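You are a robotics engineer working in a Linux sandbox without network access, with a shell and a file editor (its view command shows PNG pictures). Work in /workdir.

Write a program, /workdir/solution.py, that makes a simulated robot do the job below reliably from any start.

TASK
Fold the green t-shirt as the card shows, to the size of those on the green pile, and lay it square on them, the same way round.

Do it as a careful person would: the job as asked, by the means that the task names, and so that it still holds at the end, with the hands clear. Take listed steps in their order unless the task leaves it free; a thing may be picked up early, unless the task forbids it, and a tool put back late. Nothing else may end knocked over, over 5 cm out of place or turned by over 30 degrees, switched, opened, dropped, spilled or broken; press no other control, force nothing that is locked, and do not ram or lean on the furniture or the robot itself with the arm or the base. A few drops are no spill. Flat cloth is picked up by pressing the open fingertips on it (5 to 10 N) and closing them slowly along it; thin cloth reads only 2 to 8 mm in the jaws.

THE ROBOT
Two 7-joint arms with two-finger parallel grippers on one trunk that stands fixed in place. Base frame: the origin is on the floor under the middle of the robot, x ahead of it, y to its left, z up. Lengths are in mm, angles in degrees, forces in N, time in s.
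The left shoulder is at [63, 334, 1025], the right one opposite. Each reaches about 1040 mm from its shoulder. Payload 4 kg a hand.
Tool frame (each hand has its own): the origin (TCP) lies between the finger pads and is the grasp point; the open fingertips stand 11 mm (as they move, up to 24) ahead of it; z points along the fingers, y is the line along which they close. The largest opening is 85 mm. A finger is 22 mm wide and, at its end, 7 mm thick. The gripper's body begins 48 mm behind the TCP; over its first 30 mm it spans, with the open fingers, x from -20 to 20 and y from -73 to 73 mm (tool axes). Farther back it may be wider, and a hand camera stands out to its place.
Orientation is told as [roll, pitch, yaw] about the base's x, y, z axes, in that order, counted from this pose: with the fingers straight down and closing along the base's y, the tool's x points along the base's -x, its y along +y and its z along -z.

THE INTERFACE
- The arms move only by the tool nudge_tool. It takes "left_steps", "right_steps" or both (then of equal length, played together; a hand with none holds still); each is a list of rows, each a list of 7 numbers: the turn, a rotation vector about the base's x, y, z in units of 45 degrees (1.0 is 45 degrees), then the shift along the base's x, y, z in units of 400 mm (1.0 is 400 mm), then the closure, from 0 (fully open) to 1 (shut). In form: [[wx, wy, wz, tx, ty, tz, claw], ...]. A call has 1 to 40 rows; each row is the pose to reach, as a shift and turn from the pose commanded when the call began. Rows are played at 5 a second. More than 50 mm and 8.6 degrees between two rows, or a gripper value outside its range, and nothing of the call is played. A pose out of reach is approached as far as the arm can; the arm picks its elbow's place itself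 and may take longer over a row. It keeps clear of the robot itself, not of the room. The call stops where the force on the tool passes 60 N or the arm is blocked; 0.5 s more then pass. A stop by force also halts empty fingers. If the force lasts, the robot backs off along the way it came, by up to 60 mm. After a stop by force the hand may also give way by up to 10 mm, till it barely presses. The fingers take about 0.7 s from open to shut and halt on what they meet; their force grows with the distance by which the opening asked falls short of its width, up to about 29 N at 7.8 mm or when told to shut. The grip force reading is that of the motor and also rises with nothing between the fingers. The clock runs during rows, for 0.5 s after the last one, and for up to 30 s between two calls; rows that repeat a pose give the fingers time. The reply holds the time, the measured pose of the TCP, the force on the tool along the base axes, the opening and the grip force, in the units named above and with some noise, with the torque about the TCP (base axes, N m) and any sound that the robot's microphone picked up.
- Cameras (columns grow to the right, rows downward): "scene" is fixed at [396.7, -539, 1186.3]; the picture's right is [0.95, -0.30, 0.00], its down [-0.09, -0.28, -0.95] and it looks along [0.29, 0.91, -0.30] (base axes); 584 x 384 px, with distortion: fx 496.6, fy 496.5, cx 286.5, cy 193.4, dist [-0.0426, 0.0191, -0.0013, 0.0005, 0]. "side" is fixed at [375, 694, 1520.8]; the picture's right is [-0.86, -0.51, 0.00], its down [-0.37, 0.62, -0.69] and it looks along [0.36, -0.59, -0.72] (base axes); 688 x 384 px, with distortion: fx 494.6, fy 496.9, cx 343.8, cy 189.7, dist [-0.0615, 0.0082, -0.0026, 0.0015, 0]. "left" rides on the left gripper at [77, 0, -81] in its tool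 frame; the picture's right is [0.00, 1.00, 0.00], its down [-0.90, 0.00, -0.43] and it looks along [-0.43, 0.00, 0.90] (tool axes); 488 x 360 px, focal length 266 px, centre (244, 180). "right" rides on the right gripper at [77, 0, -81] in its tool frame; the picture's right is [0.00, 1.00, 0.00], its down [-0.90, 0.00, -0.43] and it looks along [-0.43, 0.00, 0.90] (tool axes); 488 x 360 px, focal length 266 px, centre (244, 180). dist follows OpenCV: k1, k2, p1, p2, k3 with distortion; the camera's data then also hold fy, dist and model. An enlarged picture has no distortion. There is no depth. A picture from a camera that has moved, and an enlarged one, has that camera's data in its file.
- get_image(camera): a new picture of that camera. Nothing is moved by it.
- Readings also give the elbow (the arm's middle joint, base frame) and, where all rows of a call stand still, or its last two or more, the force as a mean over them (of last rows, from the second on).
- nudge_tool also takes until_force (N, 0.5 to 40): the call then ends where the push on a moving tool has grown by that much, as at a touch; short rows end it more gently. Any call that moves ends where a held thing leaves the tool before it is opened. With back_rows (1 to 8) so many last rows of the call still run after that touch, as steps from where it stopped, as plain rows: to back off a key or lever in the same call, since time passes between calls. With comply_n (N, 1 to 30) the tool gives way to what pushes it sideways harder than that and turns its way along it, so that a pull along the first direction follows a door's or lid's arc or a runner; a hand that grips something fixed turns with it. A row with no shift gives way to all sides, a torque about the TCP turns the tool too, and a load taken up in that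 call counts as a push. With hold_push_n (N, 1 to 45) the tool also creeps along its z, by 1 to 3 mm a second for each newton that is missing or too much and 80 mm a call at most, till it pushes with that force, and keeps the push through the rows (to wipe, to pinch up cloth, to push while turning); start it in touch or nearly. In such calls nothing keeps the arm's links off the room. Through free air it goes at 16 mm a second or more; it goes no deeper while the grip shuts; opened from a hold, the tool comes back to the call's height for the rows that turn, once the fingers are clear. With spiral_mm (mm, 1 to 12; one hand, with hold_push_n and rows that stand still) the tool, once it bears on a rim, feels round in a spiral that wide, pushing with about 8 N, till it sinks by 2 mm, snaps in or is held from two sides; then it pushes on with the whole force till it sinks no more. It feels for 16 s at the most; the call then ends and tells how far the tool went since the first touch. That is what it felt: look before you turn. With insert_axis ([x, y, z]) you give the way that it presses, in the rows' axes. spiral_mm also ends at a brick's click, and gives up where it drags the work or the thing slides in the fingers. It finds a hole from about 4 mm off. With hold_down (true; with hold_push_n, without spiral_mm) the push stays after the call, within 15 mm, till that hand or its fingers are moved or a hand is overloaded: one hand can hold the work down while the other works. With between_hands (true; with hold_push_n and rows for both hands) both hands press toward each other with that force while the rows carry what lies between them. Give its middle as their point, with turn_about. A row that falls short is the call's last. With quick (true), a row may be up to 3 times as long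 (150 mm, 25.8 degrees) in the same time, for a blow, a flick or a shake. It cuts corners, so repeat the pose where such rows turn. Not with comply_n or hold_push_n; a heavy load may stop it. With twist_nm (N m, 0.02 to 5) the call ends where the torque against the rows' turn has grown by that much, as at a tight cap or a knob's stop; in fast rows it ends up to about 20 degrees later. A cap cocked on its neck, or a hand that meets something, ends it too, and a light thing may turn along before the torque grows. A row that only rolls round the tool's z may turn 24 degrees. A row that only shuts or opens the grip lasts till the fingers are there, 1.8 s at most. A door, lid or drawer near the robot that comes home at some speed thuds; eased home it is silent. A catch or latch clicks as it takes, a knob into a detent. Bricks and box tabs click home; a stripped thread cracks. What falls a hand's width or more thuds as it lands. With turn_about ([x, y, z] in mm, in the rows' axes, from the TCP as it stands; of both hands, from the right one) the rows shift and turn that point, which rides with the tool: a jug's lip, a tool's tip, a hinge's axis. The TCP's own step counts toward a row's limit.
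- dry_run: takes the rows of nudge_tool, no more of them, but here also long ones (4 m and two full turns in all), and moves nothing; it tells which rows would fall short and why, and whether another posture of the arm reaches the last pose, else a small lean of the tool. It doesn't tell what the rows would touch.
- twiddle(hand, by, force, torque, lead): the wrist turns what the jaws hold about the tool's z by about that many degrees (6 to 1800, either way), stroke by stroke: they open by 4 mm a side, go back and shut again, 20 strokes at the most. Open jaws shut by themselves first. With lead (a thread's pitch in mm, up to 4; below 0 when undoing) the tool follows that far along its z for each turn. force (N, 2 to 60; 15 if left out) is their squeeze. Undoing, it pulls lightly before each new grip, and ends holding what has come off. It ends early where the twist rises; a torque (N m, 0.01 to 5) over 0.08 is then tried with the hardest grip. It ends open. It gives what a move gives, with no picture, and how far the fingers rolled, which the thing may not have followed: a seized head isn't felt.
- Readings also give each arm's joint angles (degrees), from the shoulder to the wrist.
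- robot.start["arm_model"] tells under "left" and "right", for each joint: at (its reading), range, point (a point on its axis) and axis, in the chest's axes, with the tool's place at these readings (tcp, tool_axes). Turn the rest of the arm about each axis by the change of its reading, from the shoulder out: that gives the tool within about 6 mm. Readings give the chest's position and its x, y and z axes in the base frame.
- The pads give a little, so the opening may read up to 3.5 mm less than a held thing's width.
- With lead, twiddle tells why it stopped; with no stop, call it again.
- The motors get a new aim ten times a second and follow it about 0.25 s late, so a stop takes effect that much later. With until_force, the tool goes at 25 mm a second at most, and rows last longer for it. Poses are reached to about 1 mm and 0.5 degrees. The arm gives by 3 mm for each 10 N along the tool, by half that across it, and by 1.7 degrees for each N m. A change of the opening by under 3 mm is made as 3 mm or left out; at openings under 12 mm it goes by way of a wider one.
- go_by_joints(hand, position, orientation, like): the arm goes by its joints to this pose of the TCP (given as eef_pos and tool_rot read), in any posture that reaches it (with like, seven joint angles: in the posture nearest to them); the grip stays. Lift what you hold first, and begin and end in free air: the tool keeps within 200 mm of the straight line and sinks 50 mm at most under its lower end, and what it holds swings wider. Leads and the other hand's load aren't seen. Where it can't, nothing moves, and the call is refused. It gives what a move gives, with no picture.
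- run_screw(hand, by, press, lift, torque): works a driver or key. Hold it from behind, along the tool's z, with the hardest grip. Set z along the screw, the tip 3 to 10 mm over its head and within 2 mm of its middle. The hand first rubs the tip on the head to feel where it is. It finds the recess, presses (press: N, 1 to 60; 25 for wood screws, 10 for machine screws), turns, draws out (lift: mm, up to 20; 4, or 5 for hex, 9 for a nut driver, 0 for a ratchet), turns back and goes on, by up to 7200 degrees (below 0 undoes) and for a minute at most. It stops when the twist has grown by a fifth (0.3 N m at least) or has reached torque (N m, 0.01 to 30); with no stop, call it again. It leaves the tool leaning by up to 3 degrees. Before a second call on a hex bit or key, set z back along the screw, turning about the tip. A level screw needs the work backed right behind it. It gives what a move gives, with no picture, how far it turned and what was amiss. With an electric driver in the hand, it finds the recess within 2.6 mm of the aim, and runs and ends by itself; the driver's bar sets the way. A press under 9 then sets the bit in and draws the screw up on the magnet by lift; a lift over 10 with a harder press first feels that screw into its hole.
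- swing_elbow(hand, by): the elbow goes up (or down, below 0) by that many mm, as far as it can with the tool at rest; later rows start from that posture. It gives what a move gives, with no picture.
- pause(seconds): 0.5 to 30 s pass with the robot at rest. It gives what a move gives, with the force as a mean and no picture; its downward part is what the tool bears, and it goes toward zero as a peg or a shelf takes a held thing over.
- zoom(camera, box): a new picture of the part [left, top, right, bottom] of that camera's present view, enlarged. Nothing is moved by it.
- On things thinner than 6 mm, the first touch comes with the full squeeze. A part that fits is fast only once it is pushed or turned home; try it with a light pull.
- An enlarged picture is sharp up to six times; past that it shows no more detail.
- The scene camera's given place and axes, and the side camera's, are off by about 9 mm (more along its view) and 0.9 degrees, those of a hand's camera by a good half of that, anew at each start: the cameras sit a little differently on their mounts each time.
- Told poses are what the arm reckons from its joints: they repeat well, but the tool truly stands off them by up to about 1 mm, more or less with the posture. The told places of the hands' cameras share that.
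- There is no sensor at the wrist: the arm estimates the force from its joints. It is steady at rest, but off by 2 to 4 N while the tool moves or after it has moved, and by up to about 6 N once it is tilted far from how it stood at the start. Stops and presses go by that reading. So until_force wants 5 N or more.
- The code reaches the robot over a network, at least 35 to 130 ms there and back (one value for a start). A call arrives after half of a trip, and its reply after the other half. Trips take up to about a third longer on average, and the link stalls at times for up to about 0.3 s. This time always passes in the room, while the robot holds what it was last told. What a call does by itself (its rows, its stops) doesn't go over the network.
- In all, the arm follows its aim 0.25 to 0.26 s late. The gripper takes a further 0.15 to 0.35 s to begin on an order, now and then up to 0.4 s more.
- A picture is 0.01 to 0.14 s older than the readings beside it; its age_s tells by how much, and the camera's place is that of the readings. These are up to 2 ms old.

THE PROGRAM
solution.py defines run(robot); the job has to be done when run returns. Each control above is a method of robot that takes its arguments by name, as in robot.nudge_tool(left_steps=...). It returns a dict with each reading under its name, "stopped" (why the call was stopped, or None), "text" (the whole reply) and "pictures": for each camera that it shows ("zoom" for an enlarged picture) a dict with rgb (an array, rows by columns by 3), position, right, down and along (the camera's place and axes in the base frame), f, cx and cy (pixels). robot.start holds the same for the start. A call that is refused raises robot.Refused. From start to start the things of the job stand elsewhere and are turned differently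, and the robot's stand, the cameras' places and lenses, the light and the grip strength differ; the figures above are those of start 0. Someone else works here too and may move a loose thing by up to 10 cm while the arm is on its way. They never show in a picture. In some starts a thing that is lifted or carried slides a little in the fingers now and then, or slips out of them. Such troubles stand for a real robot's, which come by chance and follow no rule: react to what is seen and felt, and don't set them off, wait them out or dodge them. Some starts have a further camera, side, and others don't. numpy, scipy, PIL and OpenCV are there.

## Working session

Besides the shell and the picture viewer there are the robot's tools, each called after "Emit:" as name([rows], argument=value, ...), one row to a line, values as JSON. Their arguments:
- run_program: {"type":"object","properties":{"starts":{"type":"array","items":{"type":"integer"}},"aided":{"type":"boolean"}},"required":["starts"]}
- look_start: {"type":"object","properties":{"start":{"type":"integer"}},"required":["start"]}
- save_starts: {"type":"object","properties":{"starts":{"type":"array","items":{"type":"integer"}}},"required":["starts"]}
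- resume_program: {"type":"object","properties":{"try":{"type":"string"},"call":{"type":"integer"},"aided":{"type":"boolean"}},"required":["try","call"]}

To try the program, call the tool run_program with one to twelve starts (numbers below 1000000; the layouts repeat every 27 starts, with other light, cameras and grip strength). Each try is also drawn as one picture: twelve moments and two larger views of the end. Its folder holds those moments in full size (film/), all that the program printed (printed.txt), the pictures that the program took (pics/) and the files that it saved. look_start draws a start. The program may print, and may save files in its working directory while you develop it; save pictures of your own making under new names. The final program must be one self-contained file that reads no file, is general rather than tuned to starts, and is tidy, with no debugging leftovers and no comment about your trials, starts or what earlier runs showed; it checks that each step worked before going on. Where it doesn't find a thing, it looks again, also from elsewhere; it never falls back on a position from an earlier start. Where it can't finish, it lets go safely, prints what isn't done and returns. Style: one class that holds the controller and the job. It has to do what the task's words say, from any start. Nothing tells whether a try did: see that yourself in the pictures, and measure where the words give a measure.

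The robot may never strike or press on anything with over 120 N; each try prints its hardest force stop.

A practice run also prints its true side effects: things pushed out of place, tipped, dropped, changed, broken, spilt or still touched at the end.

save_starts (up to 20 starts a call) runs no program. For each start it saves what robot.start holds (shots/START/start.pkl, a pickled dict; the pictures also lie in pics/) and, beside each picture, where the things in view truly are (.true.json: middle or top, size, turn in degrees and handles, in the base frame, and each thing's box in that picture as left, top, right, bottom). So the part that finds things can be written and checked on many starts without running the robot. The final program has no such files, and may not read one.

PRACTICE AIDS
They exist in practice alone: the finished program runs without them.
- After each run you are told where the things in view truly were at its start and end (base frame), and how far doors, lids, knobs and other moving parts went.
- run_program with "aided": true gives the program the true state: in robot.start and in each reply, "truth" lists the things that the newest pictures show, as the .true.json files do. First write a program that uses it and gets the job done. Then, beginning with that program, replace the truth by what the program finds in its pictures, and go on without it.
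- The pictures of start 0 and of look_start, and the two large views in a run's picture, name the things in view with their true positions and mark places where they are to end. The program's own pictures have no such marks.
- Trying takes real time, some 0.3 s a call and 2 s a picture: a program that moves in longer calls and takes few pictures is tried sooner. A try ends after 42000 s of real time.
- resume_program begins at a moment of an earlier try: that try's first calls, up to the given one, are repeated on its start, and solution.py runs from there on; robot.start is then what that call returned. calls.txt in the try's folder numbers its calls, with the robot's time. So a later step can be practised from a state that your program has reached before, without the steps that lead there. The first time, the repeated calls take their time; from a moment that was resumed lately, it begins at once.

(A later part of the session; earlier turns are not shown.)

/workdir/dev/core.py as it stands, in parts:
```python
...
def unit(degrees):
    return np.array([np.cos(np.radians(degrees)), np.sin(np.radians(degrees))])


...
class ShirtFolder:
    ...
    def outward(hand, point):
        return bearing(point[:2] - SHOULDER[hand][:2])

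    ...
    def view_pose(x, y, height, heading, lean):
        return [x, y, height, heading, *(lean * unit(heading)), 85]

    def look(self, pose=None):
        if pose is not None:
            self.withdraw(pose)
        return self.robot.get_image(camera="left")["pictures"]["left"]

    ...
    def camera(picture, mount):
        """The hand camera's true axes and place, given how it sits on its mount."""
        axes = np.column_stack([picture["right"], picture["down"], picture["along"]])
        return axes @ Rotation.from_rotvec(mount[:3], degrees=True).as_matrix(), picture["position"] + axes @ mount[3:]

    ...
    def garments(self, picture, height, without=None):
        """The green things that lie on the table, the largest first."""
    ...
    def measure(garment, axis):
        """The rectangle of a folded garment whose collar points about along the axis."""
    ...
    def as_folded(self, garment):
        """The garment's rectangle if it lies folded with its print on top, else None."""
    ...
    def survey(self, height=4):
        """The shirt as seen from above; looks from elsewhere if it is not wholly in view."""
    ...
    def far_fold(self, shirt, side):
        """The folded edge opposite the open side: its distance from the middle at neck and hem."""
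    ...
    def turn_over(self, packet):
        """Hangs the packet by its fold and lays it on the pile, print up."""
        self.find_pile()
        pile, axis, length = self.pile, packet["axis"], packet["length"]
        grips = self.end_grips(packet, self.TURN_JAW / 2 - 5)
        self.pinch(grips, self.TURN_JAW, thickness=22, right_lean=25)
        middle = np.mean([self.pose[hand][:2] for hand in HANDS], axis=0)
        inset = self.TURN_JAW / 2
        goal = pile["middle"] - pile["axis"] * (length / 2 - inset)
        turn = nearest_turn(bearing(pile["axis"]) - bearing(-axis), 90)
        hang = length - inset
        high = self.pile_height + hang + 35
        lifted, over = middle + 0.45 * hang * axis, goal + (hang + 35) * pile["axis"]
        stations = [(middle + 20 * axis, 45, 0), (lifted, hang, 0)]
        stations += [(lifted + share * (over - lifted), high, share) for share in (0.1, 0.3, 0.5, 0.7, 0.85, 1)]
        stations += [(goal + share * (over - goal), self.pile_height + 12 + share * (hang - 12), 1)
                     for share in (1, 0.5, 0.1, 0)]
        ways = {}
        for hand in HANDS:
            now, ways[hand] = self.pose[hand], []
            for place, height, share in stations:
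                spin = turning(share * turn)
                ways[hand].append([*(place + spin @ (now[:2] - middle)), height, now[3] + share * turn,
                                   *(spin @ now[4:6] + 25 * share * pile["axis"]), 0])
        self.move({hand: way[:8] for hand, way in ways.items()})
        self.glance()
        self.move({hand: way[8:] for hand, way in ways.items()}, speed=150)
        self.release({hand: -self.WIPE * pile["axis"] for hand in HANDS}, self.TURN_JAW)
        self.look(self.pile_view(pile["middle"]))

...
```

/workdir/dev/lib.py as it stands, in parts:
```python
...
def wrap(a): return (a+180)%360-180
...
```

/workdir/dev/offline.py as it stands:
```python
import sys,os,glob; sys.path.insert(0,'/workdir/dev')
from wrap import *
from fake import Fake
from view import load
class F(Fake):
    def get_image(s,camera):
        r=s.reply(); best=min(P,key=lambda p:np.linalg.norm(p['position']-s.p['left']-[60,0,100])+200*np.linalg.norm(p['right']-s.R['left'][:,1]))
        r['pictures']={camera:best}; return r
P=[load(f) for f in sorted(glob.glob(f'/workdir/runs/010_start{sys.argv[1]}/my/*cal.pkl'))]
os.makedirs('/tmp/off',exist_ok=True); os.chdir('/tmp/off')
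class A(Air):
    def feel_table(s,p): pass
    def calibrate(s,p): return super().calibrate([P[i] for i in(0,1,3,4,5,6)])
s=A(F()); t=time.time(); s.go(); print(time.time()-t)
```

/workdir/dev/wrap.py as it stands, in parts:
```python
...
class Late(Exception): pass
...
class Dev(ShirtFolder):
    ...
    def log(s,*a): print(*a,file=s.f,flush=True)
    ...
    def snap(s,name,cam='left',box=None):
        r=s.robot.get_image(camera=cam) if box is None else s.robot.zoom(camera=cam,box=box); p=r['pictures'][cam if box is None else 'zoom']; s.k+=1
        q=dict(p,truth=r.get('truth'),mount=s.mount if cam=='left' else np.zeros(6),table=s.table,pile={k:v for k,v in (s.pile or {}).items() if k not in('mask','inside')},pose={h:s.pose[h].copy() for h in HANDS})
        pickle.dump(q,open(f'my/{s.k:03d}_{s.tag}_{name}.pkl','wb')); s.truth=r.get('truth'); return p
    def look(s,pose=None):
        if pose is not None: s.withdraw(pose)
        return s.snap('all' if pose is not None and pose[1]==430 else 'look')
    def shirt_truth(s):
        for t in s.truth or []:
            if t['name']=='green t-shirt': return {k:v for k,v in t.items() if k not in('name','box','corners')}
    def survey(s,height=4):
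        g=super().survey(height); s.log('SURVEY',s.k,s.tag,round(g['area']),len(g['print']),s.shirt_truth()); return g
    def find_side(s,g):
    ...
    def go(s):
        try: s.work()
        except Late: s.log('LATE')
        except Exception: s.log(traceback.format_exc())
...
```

```bash
cd /workdir; cut -c1-420 runs/011_start16/log.txt; for k in 15 1; do grep -E "reach|PREP|box|Trace|TROUBLE|clear" runs/011_start$k/log.txt | cut -c1-520; done
```

```text
  #4 t=18.6 real=58 l:[520.4, 399.9, 459.9, -0.1, 35.3, -0.4] F[-0.1, -0.2, -0.5] o85.1 j7=16.9 r:[419.6, -429.9, 289.9, -0.3, 15.1, -0.1] F[0.7, -0.2, 0.4] o85.1 j7=21.3 
  #6 t=21.0 real=65 l:[570.4, 240.4, 434.8, -44.9, 31.9, -31.8] F[-1.2, -0.9, 1.2] o85.1 j7=68.2 r:[420.5, -430.1, 289.9, -0.3, 15.1, -0.2] F[0.3, 2.2, 0.9] o85.1 j7=21.3 
  #8 t=23.5 real=74 l:[639.5, 69.7, 294.7, -85.2, 2.6, -29.8] F[-1.3, 0.0, 0.2] o85.1 j7=75.7 r:[420.2, -429.6, 289.6, 0.2, 15.1, -0.0] F[0.8, 0.1, 1.5] o85.1 j7=21.9 
  #10 t=26.1 real=83 l:[649.6, -75.3, 345.3, -35.0, 20.4, -14.1] F[1.8, -1.2, 0.4] o85.1 j7=4.1 r:[419.9, -431.0, 289.5, 0.1, 14.6, 0.1] F[0.2, -0.9, 0.2] o85.1 j7=22.3 
  #12 t=29.7 real=94 l:[610.2, 0.9, 295.6, 55.4, 18.4, 21.8] F[-0.3, -2.2, -0.8] o85.1 j7=-85.7 r:[420.1, -429.6, 289.6, 0.2, 15.0, -0.0] F[1.6, -0.6, 0.6] o85.1 j7=21.8 
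  #14 t=32.5 real=102 l:[625.3, 169.8, 385.1, -0.3, 14.9, -0.1] F[0.2, -0.1, -0.2] o85.1 j7=-10.8 r:[420.3, -429.3, 290.7, -0.2, 15.2, 0.1] F[-0.4, -0.8, -1.5] o85.1 j7=21.9 
  #16 t=36.6 real=112 l:[599.6, 499.8, 34.4, 0.2, -0.0, 0.0] F[0.1, -0.4, -1.2] o20.5 j7=30.4 
  #17 t=39.0 real=118 l:[599.1, 499.5, 0.4, 0.2, -0.1, -0.0] F[-0.4, 0.7, 2.8] o20.5 j7=30.9 stopped in row 2 (left hand): the force on the tool changed by as much as was asked; the c
  box {'middle': [683.1, -113.7], 'width': 187.5, 'length': 225.9, 'out': 2.4} 33.8 0.93
  box {'middle': [679.5, -113.3], 'width': 178.1, 'length': 221.9, 'out': 11.4} 28.2 0.86
  box {'middle': [681.0, -117.3], 'width': 178.9, 'length': 219.8, 'out': 2.3} 33.7 0.94
  box {'middle': [701.4, 129.5], 'width': 45.9, 'length': 145.0, 'out': 118.7} -101.6 3.23
  box {'middle': [680.9, -116.0], 'width': 184.8, 'length': 220.7, 'out': 2.0} 33.5 0.94
  box {'middle': [680.1, -113.8], 'width': 191.0, 'length': 220.1, 'out': 2.2} 32.6 0.94
  box {'middle': [666.9, -63.9], 'width': 225.5, 'length': 153.8, 'out': 38.9} 101.5 0.78
  #18 t=43.8 real=130 l:[626.1, -73.1, 339.2, -36.1, 20.2, -14.6] F[0.4, -0.1, 1.2] o84.7 j7=4.5 r:[419.9, -430.0, 289.8, -0.2, 15.2, 0.1] F[1.0, -1.8, -1.0] o85.1 j7=21.9 
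  box {'middle': [681.0, -117.4], 'width': 179.3, 'length': 219.7, 'out': 2.4} 33.5 0.94
  box {'middle': [689.6, 165.1], 'width': 56.4, 'length': 208.7, 'out': 103.3} -92.8 1.95
PREP mount [0.1, -0.2, -0.1, 4.0, -7.6, 3.8] table 740.7 edge 494.5 pile h 33.9 room [np.float64(934.0), np.float64(941.5), np.float64(949.0), np.float64(1200.0), np.float64(1200.0)] [{'name': 'folded green t-shirt', 'centre': [682.0, -117.0, 771.0], 'size': [189.0, 229.0, 21.0], 'yaw': -57.0, 'tilt': 0, 'foot_top_z': [761.0, 782.0]}, {'name': 'folded green t-shirt', 'centre': [687.0, -112.0, 750.0], 'size': [189.0, 
== shake_out
  pinch {'left': ([739.2, 86.1], 138)} (40,) {'thickness': 12}
  #20 t=46.2 real=139 l:[740.3, 86.5, 33.3, -41.9, 6.2, -5.7] F[-1.0, 0.3, 0.6] o40.3 j7=26.5 
  #21 t=47.3 real=142 l:[738.2, 85.5, 5.1, -41.9, 5.7, -5.4] F[-0.7, 0.5, 0.6] o40.3 j7=26.7 
  #22 t=50.9 real=150 l:[738.3, 85.6, 5.1, -41.9, 5.7, -5.4] F[-1.1, 0.7, 0.7] o0.0 j7=26.7 
  #24 t=58.1 real=172 l:[640.1, 699.8, 17.8, 32.1, 0.7, 0.7] F[-1.7, 0.5, 1.1] o0.0 j7=8.0 
  #26 t=60.5 real=182 l:[639.1, 700.4, 76.7, 32.2, 0.7, 0.8] F[0.8, 1.6, 0.2] o33.8 j7=6.2 
  #27 t=63.5 real=191 l:[611.1, 429.2, 355.1, 0.3, 15.2, -0.0] F[-0.4, -0.7, 2.1] o85.1 j7=16.3 r:[420.1, -430.2, 289.8, 0.4, 14.7, 0.0] F[1.0, -0.5, 0.5] o85.1 j7=19.5 
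== stretch_out
  pinch {'left': ([637.1, 695.5], -95), 'right': ([590.4, 278.5], 91)} (30,) {'thickness': 8}
  #29 t=68.1 real=204 l:[637.1, 695.9, 27.8, 84.7, 0.2, -0.1] F[-0.8, -1.2, 0.4] o29.6 j7=-42.4 r:[589.9, 279.6, 27.9, 90.7, -0.6, 33.4] F[1.1, -0.8, 0.5] o30.4 j7=58.1 
  #30 t=69.2 real=206 l:[637.1, 695.2, 2.9, 84.7, -0.3, 0.1] F[0.1, 1.1, 1.3] o29.6 j7=-42.2 r:[590.6, 277.3, 3.6, 90.7, -0.3, 32.7] F[0.6, 0.2, 0.1] o30.4 j7=58.9 
  #31 t=72.2 real=215 l:[637.2, 695.4, 3.8, 84.7, -0.2, 0.1] F[0.1, 0.9, 1.1] o0.0 j7=-42.1 r:[591.0, 277.9, 4.5, 91.1, -0.4, 32.8] F[0.5, -1.0, -0.7] o0.0 j7=59.2 
  #34 t=76.0 real=229 l:[515.4, 570.4, 370.3, 27.7, 13.2, 6.8] F[-0.7, -0.7, -0.1] o0.0 j7=7.2 r:[514.6, 150.8, 370.5, 47.0, 17.8, 19.2] F[1.0, -0.1, -1.0] o0.0 j7=2.5 
  #35 t=80.6 real=246 l:[513.7, 649.7, 371.4, 34.8, 12.3, 8.4] F[0.8, -2.0, 0.7] o0.0 j7=7.9 
  #36 t=85.2 real=263 l:[867.7, 621.2, 7.1, 19.8, 28.2, 10.2] F[-1.5, -0.1, 1.9] o0.0 j7=7.2 r:[809.1, 150.1, 8.4, 33.0, 30.9, 20.0] F[1.6, -0.4, 1.2] o0.0 j7=4.1 
  #39 t=88.5 real=272 l:[867.4, 619.7, 67.5, 19.8, 28.1, 10.1] F[0.4, -0.3, 0.8] o30.0 j7=5.0 r:[808.9, 149.9, 68.5, 33.0, 30.7, 19.9] F[1.2, 0.5, -0.2] o30.0 j7=3.1 
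  #40 t=93.7 real=282 l:[610.2, 430.5, 354.7, 0.2, 15.1, -0.1] F[-0.1, -1.1, -0.1] o85.1 j7=16.4 r:[419.3, -429.9, 291.1, 0.0, 15.1, 0.0] F[0.8, -0.7, -0.4] o85.1 j7=18.9 
  side {'neck': np.float64(0.99), 'sleeve': np.float64(0.97), 'side': np.float64(0.98), 'hem': np.float64(0.08)} [624.1, 539.8] -41.0 fold None
== spread
  pinch {'left': ([547.7, 287.4], -41), 'right': ([828.5, 163.9], -41)} (26,) {'thickness': 4}
  #42 t=99.2 real=294 l:[547.7, 288.3, 23.8, -41.3, 0.1, 0.0] F[1.2, -1.1, -0.4] o26.2 j7=40.8 r:[828.8, 163.6, 22.4, 14.2, 44.5, 11.4] F[0.6, 0.7, -0.7] o26.2 j7=-33.1 
  #43 t=100.2 real=299 l:[547.7, 286.9, 2.0, -40.8, 0.1, 0.0] F[-0.5, 0.2, 1.7] o26.2 j7=40.4 r:[829.0, 163.7, 2.9, 14.6, 44.6, 11.5] F[0.8, 0.7, 1.0] o26.2 j7=-33.7 
  #44 t=102.8 real=308 l:[555.9, 296.8, 2.5, -40.7, -0.1, 0.2] F[-0.4, 0.0, 0.1] o0.0 j7=41.3 r:[826.9, 170.5, 2.0, 14.7, 44.5, 11.6] F[2.9, 1.3, 0.2] o0.0 j7=-34.2 
  #47 t=112.2 real=331 l:[712.4, 617.2, 8.6, -101.7, 19.4, -4.2] F[1.7, -1.3, -0.5] o0.0 j7=137.3 r:[741.3, 310.6, 10.0, -46.2, 44.3, 19.6] F[0.3, -0.9, 0.3] o0.0 j7=-100.5 
  #50 t=114.8 real=339 l:[693.8, 621.5, 69.5, -101.7, 19.5, -4.1] F[-0.7, -0.8, 0.5] o25.8 j7=137.4 r:[722.4, 315.4, 69.1, -46.2, 44.3, 19.6] F[2.1, -0.2, -0.6] o25.8 j7=-99.7 
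  #51 t=120.5 real=349 l:[610.3, 430.3, 354.4, -0.1, 15.0, 0.2] F[0.5, 0.9, -0.2] o85.1 j7=16.3 r:[420.8, -430.7, 290.2, 0.1, 15.1, -0.2] F[1.6, -0.7, 0.6] o85.1 j7=17.8 
  side {'neck': np.float64(0.98), 'sleeve': np.float64(0.98), 'side': np.float64(0.99), 'hem': np.float64(0.98)} [776.5, 715.3] -101.9 fold (array([92.47666211, 91.41754589]), np.float64(0.6308569716886296))
True
== spread
  pinch {'left': ([518.8, 660.0], -102), 'right': ([549.9, 350.7], -102)} (26,) {'thickness': 4}
  #53 t=125.6 real=362 l:[518.3, 660.6, 24.0, 78.0, 0.0, 0.1] F[-1.5, 0.6, 0.7] o25.5 j7=-23.4 r:[549.8, 351.1, 25.4, 78.1, 6.5, 31.7] F[-0.1, -1.3, 1.2] o25.8 j7=40.3 
  #54 t=126.7 real=364 l:[518.9, 659.0, 2.1, 77.9, 0.0, 0.1] F[-0.7, 1.0, 1.6] o25.5 j7=-22.8 r:[549.9, 350.0, 0.6, 78.1, 6.7, 31.0] F[-0.4, -1.3, 0.4] o25.8 j7=40.9 
  #55 t=129.3 real=371 l:[531.6, 656.6, 1.9, 78.0, 0.0, 0.1] F[-1.8, 0.0, 0.9] o0.0 j7=-24.2 r:[562.3, 348.0, 0.6, 78.1, 6.7, 31.0] F[-0.4, 0.3, -1.2] o0.0 j7=40.8 
  #58 t=138.1 real=405 l:[712.2, 618.5, 10.0, 77.9, 19.6, -4.6] F[1.1, -1.0, 2.2] o0.0 j7=-26.7 r:[741.6, 310.4, 9.7, 77.8, 46.1, 20.8] F[0.4, 1.1, -1.1] o0.0 j7=19.8 
  #61 t=140.2 real=414 l:[693.8, 622.9, 70.0, 77.8, 19.6, -4.2] F[-0.7, -0.2, 0.0] o25.8 j7=-28.2 r:[723.0, 314.6, 70.9, 77.8, 46.1, 21.0] F[0.8, 0.9, 0.7] o25.8 j7=22.1 
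  #62 t=145.1 real=427 l:[609.8, 429.7, 354.9, 0.2, 14.8, 0.2] F[0.0, 0.7, 1.6] o85.1 j7=16.2 r:[418.9, -430.1, 288.2, 0.1, 15.0, 0.6] F[1.6, -0.3, 0.3] o85.1 j7=13.8 
== fold_side
  pinch {'left': ([518.8, 660.0], -102), 'right': ([549.9, 350.7], -102)} (26,) {'thickness': 4}
  #64 t=150.3 real=441 l:[519.3, 660.2, 23.0, 77.8, 0.2, -0.1] F[0.2, 0.3, -0.5] o25.5 j7=-23.6 r:[550.1, 351.0, 24.3, 78.0, 6.9, 31.2] F[-0.9, -2.8, -0.4] o25.8 j7=45.5 
  #65 t=151.3 real=444 l:[518.2, 660.2, 2.4, 78.3, -0.2, 0.1] F[0.5, -0.6, 1.9] o25.5 j7=-23.7 r:[549.9, 350.2, 1.3, 78.0, 6.8, 31.2] F[-0.7, -1.2, -0.5] o25.8 j7=47.0 
  #66 t=153.9 real=450 l:[530.8, 657.3, 2.7, 78.3, -0.2, 0.2] F[-1.5, 0.9, 1.0] o0.0 j7=-25.1 r:[563.3, 348.6, 1.4, 78.0, 6.8, 31.1] F[-0.1, -1.2, -0.7] o0.0 j7=46.1 
  #69 t=157.7 real=461 l:[801.5, 599.8, 15.7, 77.3, 15.9, 5.4] F[-0.4, 0.4, 0.5] o0.0 j7=-47.1 r:[645.8, 330.0, 14.6, 77.7, 23.2, 26.9] F[1.9, -0.3, -0.3] o0.0 j7=41.5 
  #72 t=161.1 real=469 l:[818.4, 595.0, 72.9, 77.4, 16.1, 5.8] F[-0.5, 0.6, -0.1] o25.8 j7=-57.2 r:[664.5, 325.4, 73.7, 77.7, 23.2, 26.8] F[-1.0, -0.6, -0.2] o25.8 j7=37.5 
  #73 t=166.2 real=479 l:[611.2, 430.9, 355.8, 0.1, 14.7, 0.2] F[0.9, 1.2, 0.1] o85.1 j7=17.4 r:[419.7, -429.8, 290.2, 0.0, 14.8, 0.0] F[1.8, -0.9, -1.4] o85.1 j7=12.2 
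  box {'middle': [735.0, 513.3], 'width': 181.5, 'length': 417.6, 'out': 1.0} 78.0 1.0
== fold_hem
  #75 t=169.8 real=487 l:[624.3, -76.3, 340.1, -36.2, 22.5, -16.3] F[-0.3, -1.6, 1.6] o85.1 j7=3.6 r:[420.0, -429.6, 290.0, 0.1, 14.8, -0.1] F[-0.4, -1.0, -0.7] o85.1 j7=12.3 
  pinch {'left': ([766.2, 305.7], 168), 'right': ([622.1, 336.8], 168)} (32,) {'thickness': 8, 'right_lean': 25}
  #76 t=175.4 real=499 l:[766.8, 306.3, 26.7, -12.1, 4.9, -1.0] F[-1.4, 0.1, 0.3] o31.9 j7=10.2 r:[622.0, 337.3, 27.8, 13.7, 45.1, 11.2] F[0.1, -0.9, -1.6] o31.5 j7=-55.8 
  #77 t=176.5 real=501 l:[766.0, 305.7, 4.5, -12.1, 4.9, -1.0] F[-0.5, -0.8, 2.1] o31.9 j7=10.1 r:[622.3, 336.4, 3.7, 14.3, 44.7, 11.0] F[0.8, 0.0, -1.0] o31.5 j7=-56.1 
  #78 t=179.1 real=506 l:[769.8, 321.4, 4.5, -12.1, 4.9, -1.0] F[0.2, -0.3, 0.8] o0.0 j7=11.5 r:[619.7, 350.1, 3.8, 14.3, 44.5, 11.1] F[1.6, 1.7, 0.2] o0.0 j7=-56.3 
  #81 t=185.6 real=523 l:[740.2, 182.6, 150.1, -11.8, 8.3, -1.8] F[-0.3, 0.6, 0.0] o0.0 j7=-12.6 r:[595.8, 215.2, 149.7, -4.7, 24.2, 6.0] F[-1.3, -1.7, -0.9] o0.0 j7=-50.4 
  glance {'centre': [652.0, 174.0, 766.0], 'top_z': 813.0, 'own_corners': [[670.0, 167.0, 741.0], [636.0, 225.0, 741.0], [614.0, 261.0, 745.0], [719.0, 101.0, 741.0]], 'lies_open': 0.24, 'neck': [651.0, 289.0, 741.0]}
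  #84 t=187.8 real=530 l:[763.1, 289.9, 19.7, -11.9, 2.8, -0.2] F[0.4, 0.8, 1.3] o0.0 j7=-4.5 r:[618.0, 320.8, 19.8, -38.7, 30.4, 13.6] F[0.0, -0.1, 1.7] o0.0 j7=-90.6 
  #87 t=191.2 real=539 l:[767.2, 310.0, 78.3, -11.9, 2.6, -0.1] F[0.3, -0.2, 0.2] o31.9 j7=1.1 r:[621.8, 339.4, 79.6, -38.5, 30.3, 13.6] F[0.5, 0.0, -0.6] o31.9 j7=-93.2 
  #88 t=196.9 real=550 l:[610.4, 430.7, 355.7, -0.4, 15.1, 0.2] F[-0.6, 0.1, 1.1] o85.1 j7=-11.0 r:[420.6, -430.1, 289.0, -0.2, 15.1, 0.1] F[0.1, -0.5, -1.0] o85.1 j7=15.0 
  box {'middle': [682.4, 265.1], 'width': 181.7, 'length': 223.0, 'out': 0.9} 78.1 1.0
== turn_over
  #90 t=200.4 real=559 l:[623.4, -76.7, 339.3, -35.7, 22.3, -16.5] F[0.4, 0.0, 1.2] o85.1 j7=-16.6 r:[420.3, -429.7, 289.9, -0.1, 14.9, -0.3] F[-0.1, -1.0, 0.9] o85.1 j7=14.4 
  pinch {'left': ([735.0, 156.8], 168), 'right': ([590.5, 187.3], 168)} (44,) {'thickness': 22, 'right_lean': 25}
  #91 t=205.7 real=570 l:[735.5, 157.0, 41.8, -12.1, 3.1, -0.6] F[0.0, 0.7, -0.1] o43.7 j7=-21.9 r:[590.6, 187.2, 41.4, -11.8, 24.6, -5.3] F[0.3, 0.6, 1.1] o43.7 j7=-61.6 
  #92 t=207.1 real=574 l:[734.8, 156.6, 11.1, -12.1, 3.1, -0.6] F[0.3, 0.2, 1.1] o43.7 j7=-24.0 r:[589.9, 187.6, 11.7, -11.9, 24.2, -5.0] F[1.9, 0.1, -1.0] o43.7 j7=-62.3 
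  #93 t=209.7 real=580 l:[739.8, 178.3, 11.0, -12.2, 3.1, -0.6] F[-0.5, -0.2, 0.5] o0.0 j7=-22.1 r:[594.6, 208.8, 11.1, -11.9, 24.3, -4.9] F[1.8, -1.7, 0.3] o0.0 j7=-63.1 
  #96 t=215.8 real=597 l:[762.5, 25.1, 238.0, 123.6, 34.5, 9.8] F[0.2, -0.6, -0.3] o0.0 j7=-170.9 r:[845.2, -98.1, 237.7, 123.8, 24.2, 39.6] F[0.6, -0.1, -0.8] o0.0 j7=120.7 
  glance {'centre': [652.0, 174.0, 766.0], 'top_z': 813.0, 'own_corners': [[670.0, 167.0, 741.0], [636.0, 225.0, 741.0], [614.0, 261.0, 745.0], [719.0, 101.0, 741.0]], 'lies_open': 0.24, 'neck': [651.0, 289.0, 741.0]}
  #99 t=220.2 real=609 l:[565.0, -104.6, 11.7, 122.9, 19.1, 16.2] F[0.7, 0.2, 1.2] o0.0 j7=-175.1 r:[647.0, -228.6, 12.6, 123.6, 7.1, 34.4] F[0.5, -0.1, -0.5] o0.0 j7=141.5 
  #102 t=222.9 real=616 l:[549.2, -115.3, 71.4, 122.9, 19.1, 16.1] F[0.6, -0.2, 1.6] o44.8 j7=-173.6 r:[631.3, -240.2, 72.1, 123.6, 7.1, 34.3] F[0.4, -0.8, -0.5] o44.5 j7=139.5 
  #103 t=228.3 real=626 l:[624.0, -75.7, 339.9, -36.0, 22.4, -16.4] F[-0.7, -0.7, 0.1] o83.6 j7=-3.0 r:[419.4, -430.0, 289.2, -0.1, 15.3, 0.4] F[-0.4, 0.7, 0.0] o85.1 j7=21.0 
  box {'middle': [720.8, -65.9], 'width': 187.6, 'length': 218.7, 'out': 2.2} -17.6 0.94
  box {'middle': [722.7, -58.1], 'width': 178.2, 'length': 221.2, 'out': 8.1} -13.3 0.91
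  box {'middle': [720.6, -67.5], 'width': 178.7, 'length': 220.2, 'out': 2.9} -16.5 0.94
  box {'middle': [699.7, 176.1], 'width': 50.9, 'length': 225.4, 'out': 4.7} 102.6 0.89
  box {'middle': [720.0, -66.8], 'width': 182.5, 'length': 218.5, 'out': 2.0} -17.3 0.95
  box {'middle': [719.5, -65.2], 'width': 187.2, 'length': 217.3, 'out': 2.4} -17.8 0.95
  box {'middle': [721.3, -57.6], 'width': 181.6, 'length': 221.7, 'out': 7.9} -13.6 0.94
  box {'middle': [720.2, -67.4], 'width': 179.8, 'length': 219.4, 'out': 2.2} -16.9 0.94
  box {'middle': [690.1, 157.7], 'width': 62.7, 'length': 194.6, 'out': 104.3} -80.2 1.82
PREP mount [-0.1, -0.0, -0.0, -5.8, 1.1, -8.7] table 741.0 edge 494.5 pile h 34.4 room [np.float64(805.0), np.float64(839.5), np.float64(896.5), np.float64(932.5), np.float64(1200.0)] [{'name': 'folded green t-shirt', 'centre': [721.0, -68.0, 771.0], 'size': [189.0, 229.0, 21.0], 'yaw': -107.0, 'tilt': 0, 'foot_top_z': [761.0, 782.0]}, {'name': 'folded green t-shirt', 'centre': [730.0, -67.0, 750.0], 'size': [189.0, 229.0, 21.0], 'yaw': -110.0, 'tilt': 0, 'foot_top_z': [738.0, 762.0]}]
  box {'middle': [735.0, 513.3], 'width': 181.5, 'length': 417.6, 'out': 1.0} 78.0 1.0
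  box {'middle': [682.4, 265.1], 'width': 181.7, 'length': 223.0, 'out': 0.9} 78.1 1.0
  box {'middle': [648.0, -65.4], 'width': 187.4, 'length': 221.4, 'out': 2.3} 6.4 0.94
  box {'middle': [646.2, -64.8], 'width': 180.9, 'length': 220.8, 'out': 4.1} 8.6 0.92
  box {'middle': [647.8, -69.2], 'width': 177.8, 'length': 221.1, 'out': 2.5} 7.0 0.94
  box {'middle': [646.3, -67.4], 'width': 182.6, 'length': 218.5, 'out': 1.9} 6.4 0.95
  box {'middle': [645.3, -65.1], 'width': 189.5, 'length': 217.1, 'out': 2.8} 5.7 0.95
  box {'middle': [647.1, -37.2], 'width': 147.3, 'length': 224.5, 'out': 13.6} -1.5 0.94
  box {'middle': [646.2, -69.1], 'width': 179.2, 'length': 218.8, 'out': 2.2} 6.7 0.94
  box {'middle': [680.5, 172.9], 'width': 81.4, 'length': 215.8, 'out': 89.3} -97.4 1.38
PREP mount [-0.2, -0.1, 0.2, 0.4, 4.1, 12.4] table 742.2 edge 494.5 pile h 31.2 room [np.float64(871.0), np.float64(928.0), np.float64(1200.0), np.float64(1200.0), np.float64(1200.0)] [{'name': 'folded green t-shirt', 'centre': [646.0, -72.0, 771.0], 'size': [189.0, 229.0, 21.0], 'yaw': -84.0, 'tilt': 0, 'foot_top_z': [761.0, 782.0]}, {'name': 'folded green t-shirt', 'centre': [658.0, -63.0, 750.0], 'size': [189.0, 229.0, 21.0], 'yaw': -86.0, 'tilt': 0, 'foot_top_z': [738.0, 762.0]}]
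  box {'middle': [735.0, 513.3], 'width': 181.5, 'length': 417.6, 'out': 1.0} 78.0 1.0
  box {'middle': [682.4, 265.1], 'width': 181.7, 'length': 223.0, 'out': 0.9} 78.1 1.0
```

```bash
cd /workdir; python3 - <<'E'
s=open('dev/core.py').read()
s=s.replace('''                ways[hand].append([*(place + spin @ (now[:2] - middle)), height, now[3] + share * turn,
                                   *(spin @ now[4:6] + 25 * share * pile["axis"]), 0])''','''                point = place + spin @ (now[:2] - middle)
                heading = min(now[3] + share * turn, self.outward(hand, point) + 145)
                ways[hand].append([*point, height, heading, *(spin @ now[4:6] + 25 * share * pile["axis"]), 0])''')
open('dev/core.py','w').write(s)
s=open('dev/wrap.py').read()
s=s.replace('''s.shirt_truth()); return g''','''s.shirt_truth()); s.closeup(g['outline']); return g
    def closeup(s,pts,h=0):
        p=s.last; A,c=s.camera(p,s.mount); d=(np.c_[pts,np.full(len(pts),s.table+h)]-c)@A; uv=d[:,:2]/d[:,2:]*p['f']+[p['cx'],p['cy']]
        lo=np.clip(uv.min(0)-12,0,None); hi=np.minimum(uv.max(0)+12,[488,360]); s.snap('zoom','left',[int(x) for x in(*lo,*hi)])''')
s=s.replace('''        return s.snap('all' if''','''        s.last=s.snap('all' if''').replace('''else 'look')
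''','''else 'look'); return s.last
''')
s+='''
class Lenient(Dev):
    spreads=0
    def spread(s,*a): s.spreads+=1; return super().spread(*a)
    def lies_ready(s,g,d):
        ok=super().lies_ready(g,d); s.log('  ready',ok)
        return ok or (s.tag=='spread' and len(g['print'])<40 and s.far_fold(g,d) is not None)
    def check(s,axis,length,height):
        b=s.measure(s.survey(height),axis)
        if not b: raise Late()
        return b
    def turn_over(s,p):
        super().turn_over(p); s.final()
    def final(s):
        s.log('FINAL',s.shirt_truth(),[t for t in s.truth if 'folded' in t['name']]); m=s.pile['middle']
        for g in s.garments(s.last,s.pile_height+12): s.as_folded(g)
        s.closeup(np.array([m+150*unit(a) for a in range(0,360,30)]),50)
        s.look(s.view_pose(m[0]-300,m[1]+60,150,-10,85)); s.snap('final','scene')
'''
open('dev/wrap.py','w').write(s)
E
cat > solution.py <<'E'
import sys; sys.path.insert(0,'/workdir/dev')
from wrap import *
V=[(1,330,85,16),(0,330,85,16),(1,450,85,16),(0,450,85,0),(1,330,55,16),(0,330,55,0),(1,450,55,0),(0,450,55,16),(1,230,85,0),(0,230,85,16),(1,230,55,16),(0,230,55,0)]
def run(robot):
    s=Lenient(robot); s.cap=100; k=int(os.getcwd().split('start')[-1])
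    s.PIN,s.DRAG_FROM,s.DROP,s.WIPE=V[k]; s.log('variant',V[k]); s.go()
E
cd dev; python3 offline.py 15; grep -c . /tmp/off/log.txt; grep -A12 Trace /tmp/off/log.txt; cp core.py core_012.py
```

```text
reach 68 left [815. 598. 927.] 736
reach 83 right [617. 328. 936.] 735
1.6040799617767334
86
```

Emit:
run_program(starts=[0,1,2,3,4,5,6,7,8,9,10,11], aided=true)

```text
start 0: the program ran to its end; ended at 235 s after 118 calls; force stops 0; side effects: none; picture: runs/012_start0/film.png
truly, at the start (base frame, mm): green t-shirt middle [652.0, 174.0, 766.0], its own corners (two of the hem, then the upper outer ends) [[670.0, 167.0, 741.0], [636.0, 225.0, 741.0], [614.0, 261.0, 745.0], [719.0, 101.0, 741.0]], the middle of its top edge [652.0, 289.0, 741.0], 24% lying open; folded green t-shirt middle [664.0, -128.0, 771.0], turned -84.0 degrees; folded green t-shirt middle [676.0, -120.0, 750.0], turned -87.0 degrees
truly, at the end (base frame, mm): green t-shirt middle [644.0, -139.0, 797.0], its own corners (two of the hem, then the upper outer ends) [[714.0, -98.0, 788.0], [708.0, -199.0, 794.0], [670.0, -85.0, 791.0], [701.0, -186.0, 807.0]], the middle of its top edge [769.0, -165.0, 783.0], 29% lying open; folded green t-shirt middle [664.0, -128.0, 771.0], turned -84.0 degrees; folded green t-shirt middle [676.0, -120.0, 750.0], turned -87.0 degrees

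start 1: the program ran to its end; ended at 277 s after 118 calls; force stops 0; side effects: none; picture: runs/012_start1/film.png
truly, at the start (base frame, mm): green t-shirt middle [652.0, 174.0, 766.0], its own corners (two of the hem, then the upper outer ends) [[670.0, 167.0, 741.0], [636.0, 225.0, 741.0], [614.0, 261.0, 745.0], [719.0, 101.0, 741.0]], the middle of its top edge [651.0, 289.0, 741.0], 24% lying open; folded green t-shirt middle [646.0, -72.0, 771.0], turned -84.0 degrees; folded green t-shirt middle [658.0, -63.0, 750.0], turned -86.0 degrees
truly, at the end (base frame, mm): green t-shirt middle [636.0, -79.0, 794.0], its own corners (two of the hem, then the upper outer ends) [[713.0, -1.0, 784.0], [725.0, -147.0, 791.0], [656.0, -45.0, 787.0], [713.0, -90.0, 802.0]], the middle of its top edge [751.0, -113.0, 783.0], 29% lying open; folded green t-shirt middle [646.0, -72.0, 771.0], turned -84.0 degrees; folded green t-shirt middle [658.0, -63.0, 750.0], turned -86.0 degrees

start 2: the program ran to its end; ended at 243 s after 118 calls; force stops 0; side effects: none; picture: runs/012_start2/film.png
truly, at the start (base frame, mm): green t-shirt middle [652.0, 174.0, 766.0], its own corners (two of the hem, then the upper outer ends) [[670.0, 167.0, 741.0], [636.0, 225.0, 741.0], [614.0, 261.0, 745.0], [719.0, 101.0, 741.0]], the middle of its top edge [652.0, 289.0, 741.0], 24% lying open; folded green t-shirt middle [689.0, -126.0, 771.0], turned -75.0 degrees; folded green t-shirt middle [698.0, -113.0, 750.0], turned -77.0 degrees
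truly, at the end (base frame, mm): green t-shirt middle [674.0, -134.0, 796.0], its own corners (two of the hem, then the upper outer ends) [[704.0, -77.0, 792.0], [747.0, -167.0, 790.0], [687.0, -85.0, 802.0], [744.0, -154.0, 798.0]], the middle of its top edge [801.0, -118.0, 783.0], 30% lying open; folded green t-shirt middle [688.0, -126.0, 771.0], turned -75.0 degrees; folded green t-shirt middle [698.0, -113.0, 750.0], turned -77.0 degrees

start 3: the program ran to its end; ended at 316 s after 142 calls; force stops 0; side effects: none; picture: runs/012_start3/film.png
truly, at the start (base frame, mm): green t-shirt middle [652.0, 174.0, 766.0], its own corners (two of the hem, then the upper outer ends) [[670.0, 167.0, 741.0], [636.0, 225.0, 741.0], [614.0, 261.0, 745.0], [719.0, 101.0, 741.0]], the middle of its top edge [652.0, 289.0, 741.0], 24% lying open; folded green t-shirt middle [647.0, -111.0, 771.0], turned -96.0 degrees; folded green t-shirt middle [657.0, -114.0, 750.0], turned -99.0 degrees
truly, at the end (base frame, mm): green t-shirt middle [635.0, -115.0, 796.0], its own corners (two of the hem, then the upper outer ends) [[693.0, -65.0, 785.0], [689.0, -194.0, 783.0], [672.0, -83.0, 794.0], [696.0, -140.0, 795.0]], the middle of its top edge [754.0, -156.0, 783.0], 31% lying open; folded green t-shirt middle [647.0, -111.0, 771.0], turned -96.0 degrees; folded green t-shirt middle [657.0, -114.0, 750.0], turned -99.0 degrees

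start 4: the program ran to its end; ended at 238 s after 118 calls; force stops 0; side effects: none; picture: runs/012_start4/film.png
truly, at the start (base frame, mm): green t-shirt middle [652.0, 174.0, 766.0], its own corners (two of the hem, then the upper outer ends) [[670.0, 167.0, 741.0], [636.0, 225.0, 741.0], [614.0, 261.0, 745.0], [719.0, 101.0, 741.0]], the middle of its top edge [652.0, 289.0, 741.0], 24% lying open; folded green t-shirt middle [658.0, -120.0, 771.0], turned -95.0 degrees; folded green t-shirt middle [668.0, -122.0, 750.0], turned -98.0 degrees
truly, at the end (base frame, mm): green t-shirt middle [640.0, -112.0, 793.0], its own corners (two of the hem, then the upper outer ends) [[738.0, -87.0, 785.0], [733.0, -200.0, 789.0], [669.0, -74.0, 795.0], [688.0, -161.0, 799.0]], the middle of its top edge [750.0, -122.0, 783.0], 27% lying open; folded green t-shirt middle [658.0, -120.0, 771.0], turned -95.0 degrees; folded green t-shirt middle [668.0, -122.0, 750.0], turned -98.0 degrees

start 5: the program ran to its end; ended at 272 s after 118 calls; force stops 0; side effects: none; picture: runs/012_start5/film.png
truly, at the start (base frame, mm): green t-shirt middle [652.0, 174.0, 766.0], its own corners (two of the hem, then the upper outer ends) [[670.0, 167.0, 741.0], [636.0, 225.0, 741.0], [614.0, 261.0, 745.0], [719.0, 101.0, 741.0]], the middle of its top edge [652.0, 289.0, 741.0], 24% lying open; folded green t-shirt middle [734.0, -88.0, 771.0], turned -77.0 degrees; folded green t-shirt middle [744.0, -75.0, 750.0], turned -79.0 degrees
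truly, at the end (base frame, mm): green t-shirt middle [727.0, -97.0, 793.0], its own corners (two of the hem, then the upper outer ends) [[798.0, -17.0, 793.0], [832.0, -154.0, 794.0], [759.0, -51.0, 787.0], [798.0, -124.0, 799.0]], the middle of its top edge [839.0, -118.0, 786.0], 30% lying open; folded green t-shirt middle [734.0, -88.0, 771.0], turned -77.0 degrees; folded green t-shirt middle [744.0, -75.0, 750.0], turned -79.0 degrees

start 6: the program ran to its end; ended at 248 s after 118 calls; force stops 0; side effects: none; picture: runs/012_start6/film.png
truly, at the start (base frame, mm): green t-shirt middle [652.0, 174.0, 766.0], its own corners (two of the hem, then the upper outer ends) [[670.0, 167.0, 741.0], [636.0, 225.0, 741.0], [614.0, 261.0, 745.0], [719.0, 101.0, 741.0]], the middle of its top edge [652.0, 289.0, 741.0], 24% lying open; folded green t-shirt middle [688.0, -105.0, 771.0], turned -81.0 degrees; folded green t-shirt middle [699.0, -94.0, 750.0], turned -84.0 degrees
truly, at the end (base frame, mm): green t-shirt middle [671.0, -110.0, 796.0], its own corners (two of the hem, then the upper outer ends) [[705.0, -32.0, 786.0], [729.0, -164.0, 786.0], [711.0, -64.0, 785.0], [757.0, -109.0, 796.0]], the middle of its top edge [807.0, -127.0, 783.0], 32% lying open; folded green t-shirt middle [688.0, -105.0, 771.0], turned -81.0 degrees; folded green t-shirt middle [699.0, -94.0, 750.0], turned -84.0 degrees

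start 7: the program ran to its end; ended at 357 s after 146 calls; force stops 0; side effects: club tee is still touched; picture: runs/012_start7/film.png
truly, at the start (base frame, mm): green t-shirt middle [652.0, 174.0, 766.0], its own corners (two of the hem, then the upper outer ends) [[670.0, 167.0, 741.0], [636.0, 225.0, 741.0], [614.0, 261.0, 745.0], [719.0, 101.0, 741.0]], the middle of its top edge [651.0, 289.0, 741.0], 24% lying open; folded green t-shirt middle [655.0, -141.0, 771.0], turned -85.0 degrees; folded green t-shirt middle [668.0, -134.0, 750.0], turned -88.0 degrees
truly, at the end (base frame, mm): green t-shirt middle [677.0, 502.0, 749.0], its own corners (two of the hem, then the upper outer ends) [[714.0, 298.0, 746.0], [551.0, 302.0, 749.0], [475.0, 605.0, 736.0], [739.0, 606.0, 759.0]], the middle of its top edge [685.0, 638.0, 742.0], 65% lying open

start 8: the program ran to its end; ended at 243 s after 119 calls; force stops 0; side effects: none; picture: runs/012_start8/film.png
truly, at the start (base frame, mm): green t-shirt middle [652.0, 174.0, 766.0], its own corners (two of the hem, then the upper outer ends) [[670.0, 167.0, 741.0], [636.0, 225.0, 741.0], [614.0, 261.0, 745.0], [719.0, 101.0, 741.0]], the middle of its top edge [652.0, 289.0, 741.0], 24% lying open; folded green t-shirt middle [708.0, -83.0, 771.0], turned -68.0 degrees
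truly, at the end (base frame, mm): green t-shirt middle [701.0, -90.0, 795.0], its own corners (two of the hem, then the upper outer ends) [[750.0, -18.0, 786.0], [798.0, -156.0, 780.0], [738.0, -51.0, 799.0], [766.0, -104.0, 800.0]], the middle of its top edge [811.0, -45.0, 783.0], 30% lying open; folded green t-shirt middle [707.0, -83.0, 771.0], turned -68.0 degrees; folded green t-shirt middle [716.0, -75.0, 750.0], turned -71.0 degrees

start 9: the program ran to its end; ended at 253 s after 119 calls; force stops 0; side effects: none; picture: runs/012_start9/film.png
truly, at the start (base frame, mm): green t-shirt middle [652.0, 174.0, 766.0], its own corners (two of the hem, then the upper outer ends) [[670.0, 167.0, 741.0], [636.0, 225.0, 741.0], [614.0, 261.0, 745.0], [719.0, 101.0, 741.0]], the middle of its top edge [651.0, 289.0, 741.0], 24% lying open; folded green t-shirt middle [683.0, -143.0, 771.0], turned -72.0 degrees; folded green t-shirt middle [692.0, -132.0, 750.0], turned -75.0 degrees
truly, at the end (base frame, mm): green t-shirt middle [679.0, -153.0, 794.0], its own corners (two of the hem, then the upper outer ends) [[737.0, -90.0, 793.0], [775.0, -183.0, 785.0], [710.0, -103.0, 789.0], [730.0, -193.0, 809.0]], the middle of its top edge [796.0, -143.0, 783.0], 28% lying open; folded green t-shirt middle [683.0, -143.0, 771.0], turned -72.0 degrees; folded green t-shirt middle [692.0, -132.0, 750.0], turned -75.0 degrees

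start 10: the program ran to its end; ended at 257 s after 119 calls; force stops 0; side effects: none; picture: runs/012_start10/film.png
truly, at the start (base frame, mm): green t-shirt middle [652.0, 174.0, 766.0], its own corners (two of the hem, then the upper outer ends) [[670.0, 167.0, 741.0], [636.0, 225.0, 741.0], [614.0, 261.0, 745.0], [719.0, 101.0, 741.0]], the middle of its top edge [652.0, 289.0, 741.0], 24% lying open; folded green t-shirt middle [714.0, -120.0, 771.0], turned -97.0 degrees; folded green t-shirt middle [724.0, -124.0, 750.0], turned -100.0 degrees
truly, at the end (base frame, mm): green t-shirt middle [698.0, -117.0, 795.0], its own corners (two of the hem, then the upper outer ends) [[790.0, -80.0, 783.0], [780.0, -207.0, 793.0], [732.0, -79.0, 793.0], [748.0, -177.0, 801.0]], the middle of its top edge [808.0, -163.0, 783.0], 28% lying open; folded green t-shirt middle [714.0, -120.0, 771.0], turned -97.0 degrees; folded green t-shirt middle [724.0, -124.0, 750.0], turned -100.0 degrees

start 11: the program ran to its end; ended at 264 s after 119 calls; force stops 0; side effects: none; picture: runs/012_start11/film.png
truly, at the start (base frame, mm): green t-shirt middle [652.0, 174.0, 766.0], its own corners (two of the hem, then the upper outer ends) [[670.0, 167.0, 741.0], [636.0, 225.0, 741.0], [614.0, 261.0, 745.0], [719.0, 101.0, 741.0]], the middle of its top edge [651.0, 289.0, 741.0], 24% lying open; folded green t-shirt middle [660.0, -104.0, 771.0], turned -74.0 degrees; folded green t-shirt middle [670.0, -92.0, 750.0], turned -76.0 degrees
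truly, at the end (base frame, mm): green t-shirt middle [653.0, -115.0, 794.0], its own corners (two of the hem, then the upper outer ends) [[702.0, -11.0, 790.0], [756.0, -168.0, 787.0], [697.0, -78.0, 787.0], [723.0, -126.0, 799.0]], the middle of its top edge [771.0, -103.0, 783.0], 31% lying open; folded green t-shirt middle [660.0, -104.0, 771.0], turned -74.0 degrees; folded green t-shirt middle [670.0, -92.0, 750.0], turned -76.0 degrees
```

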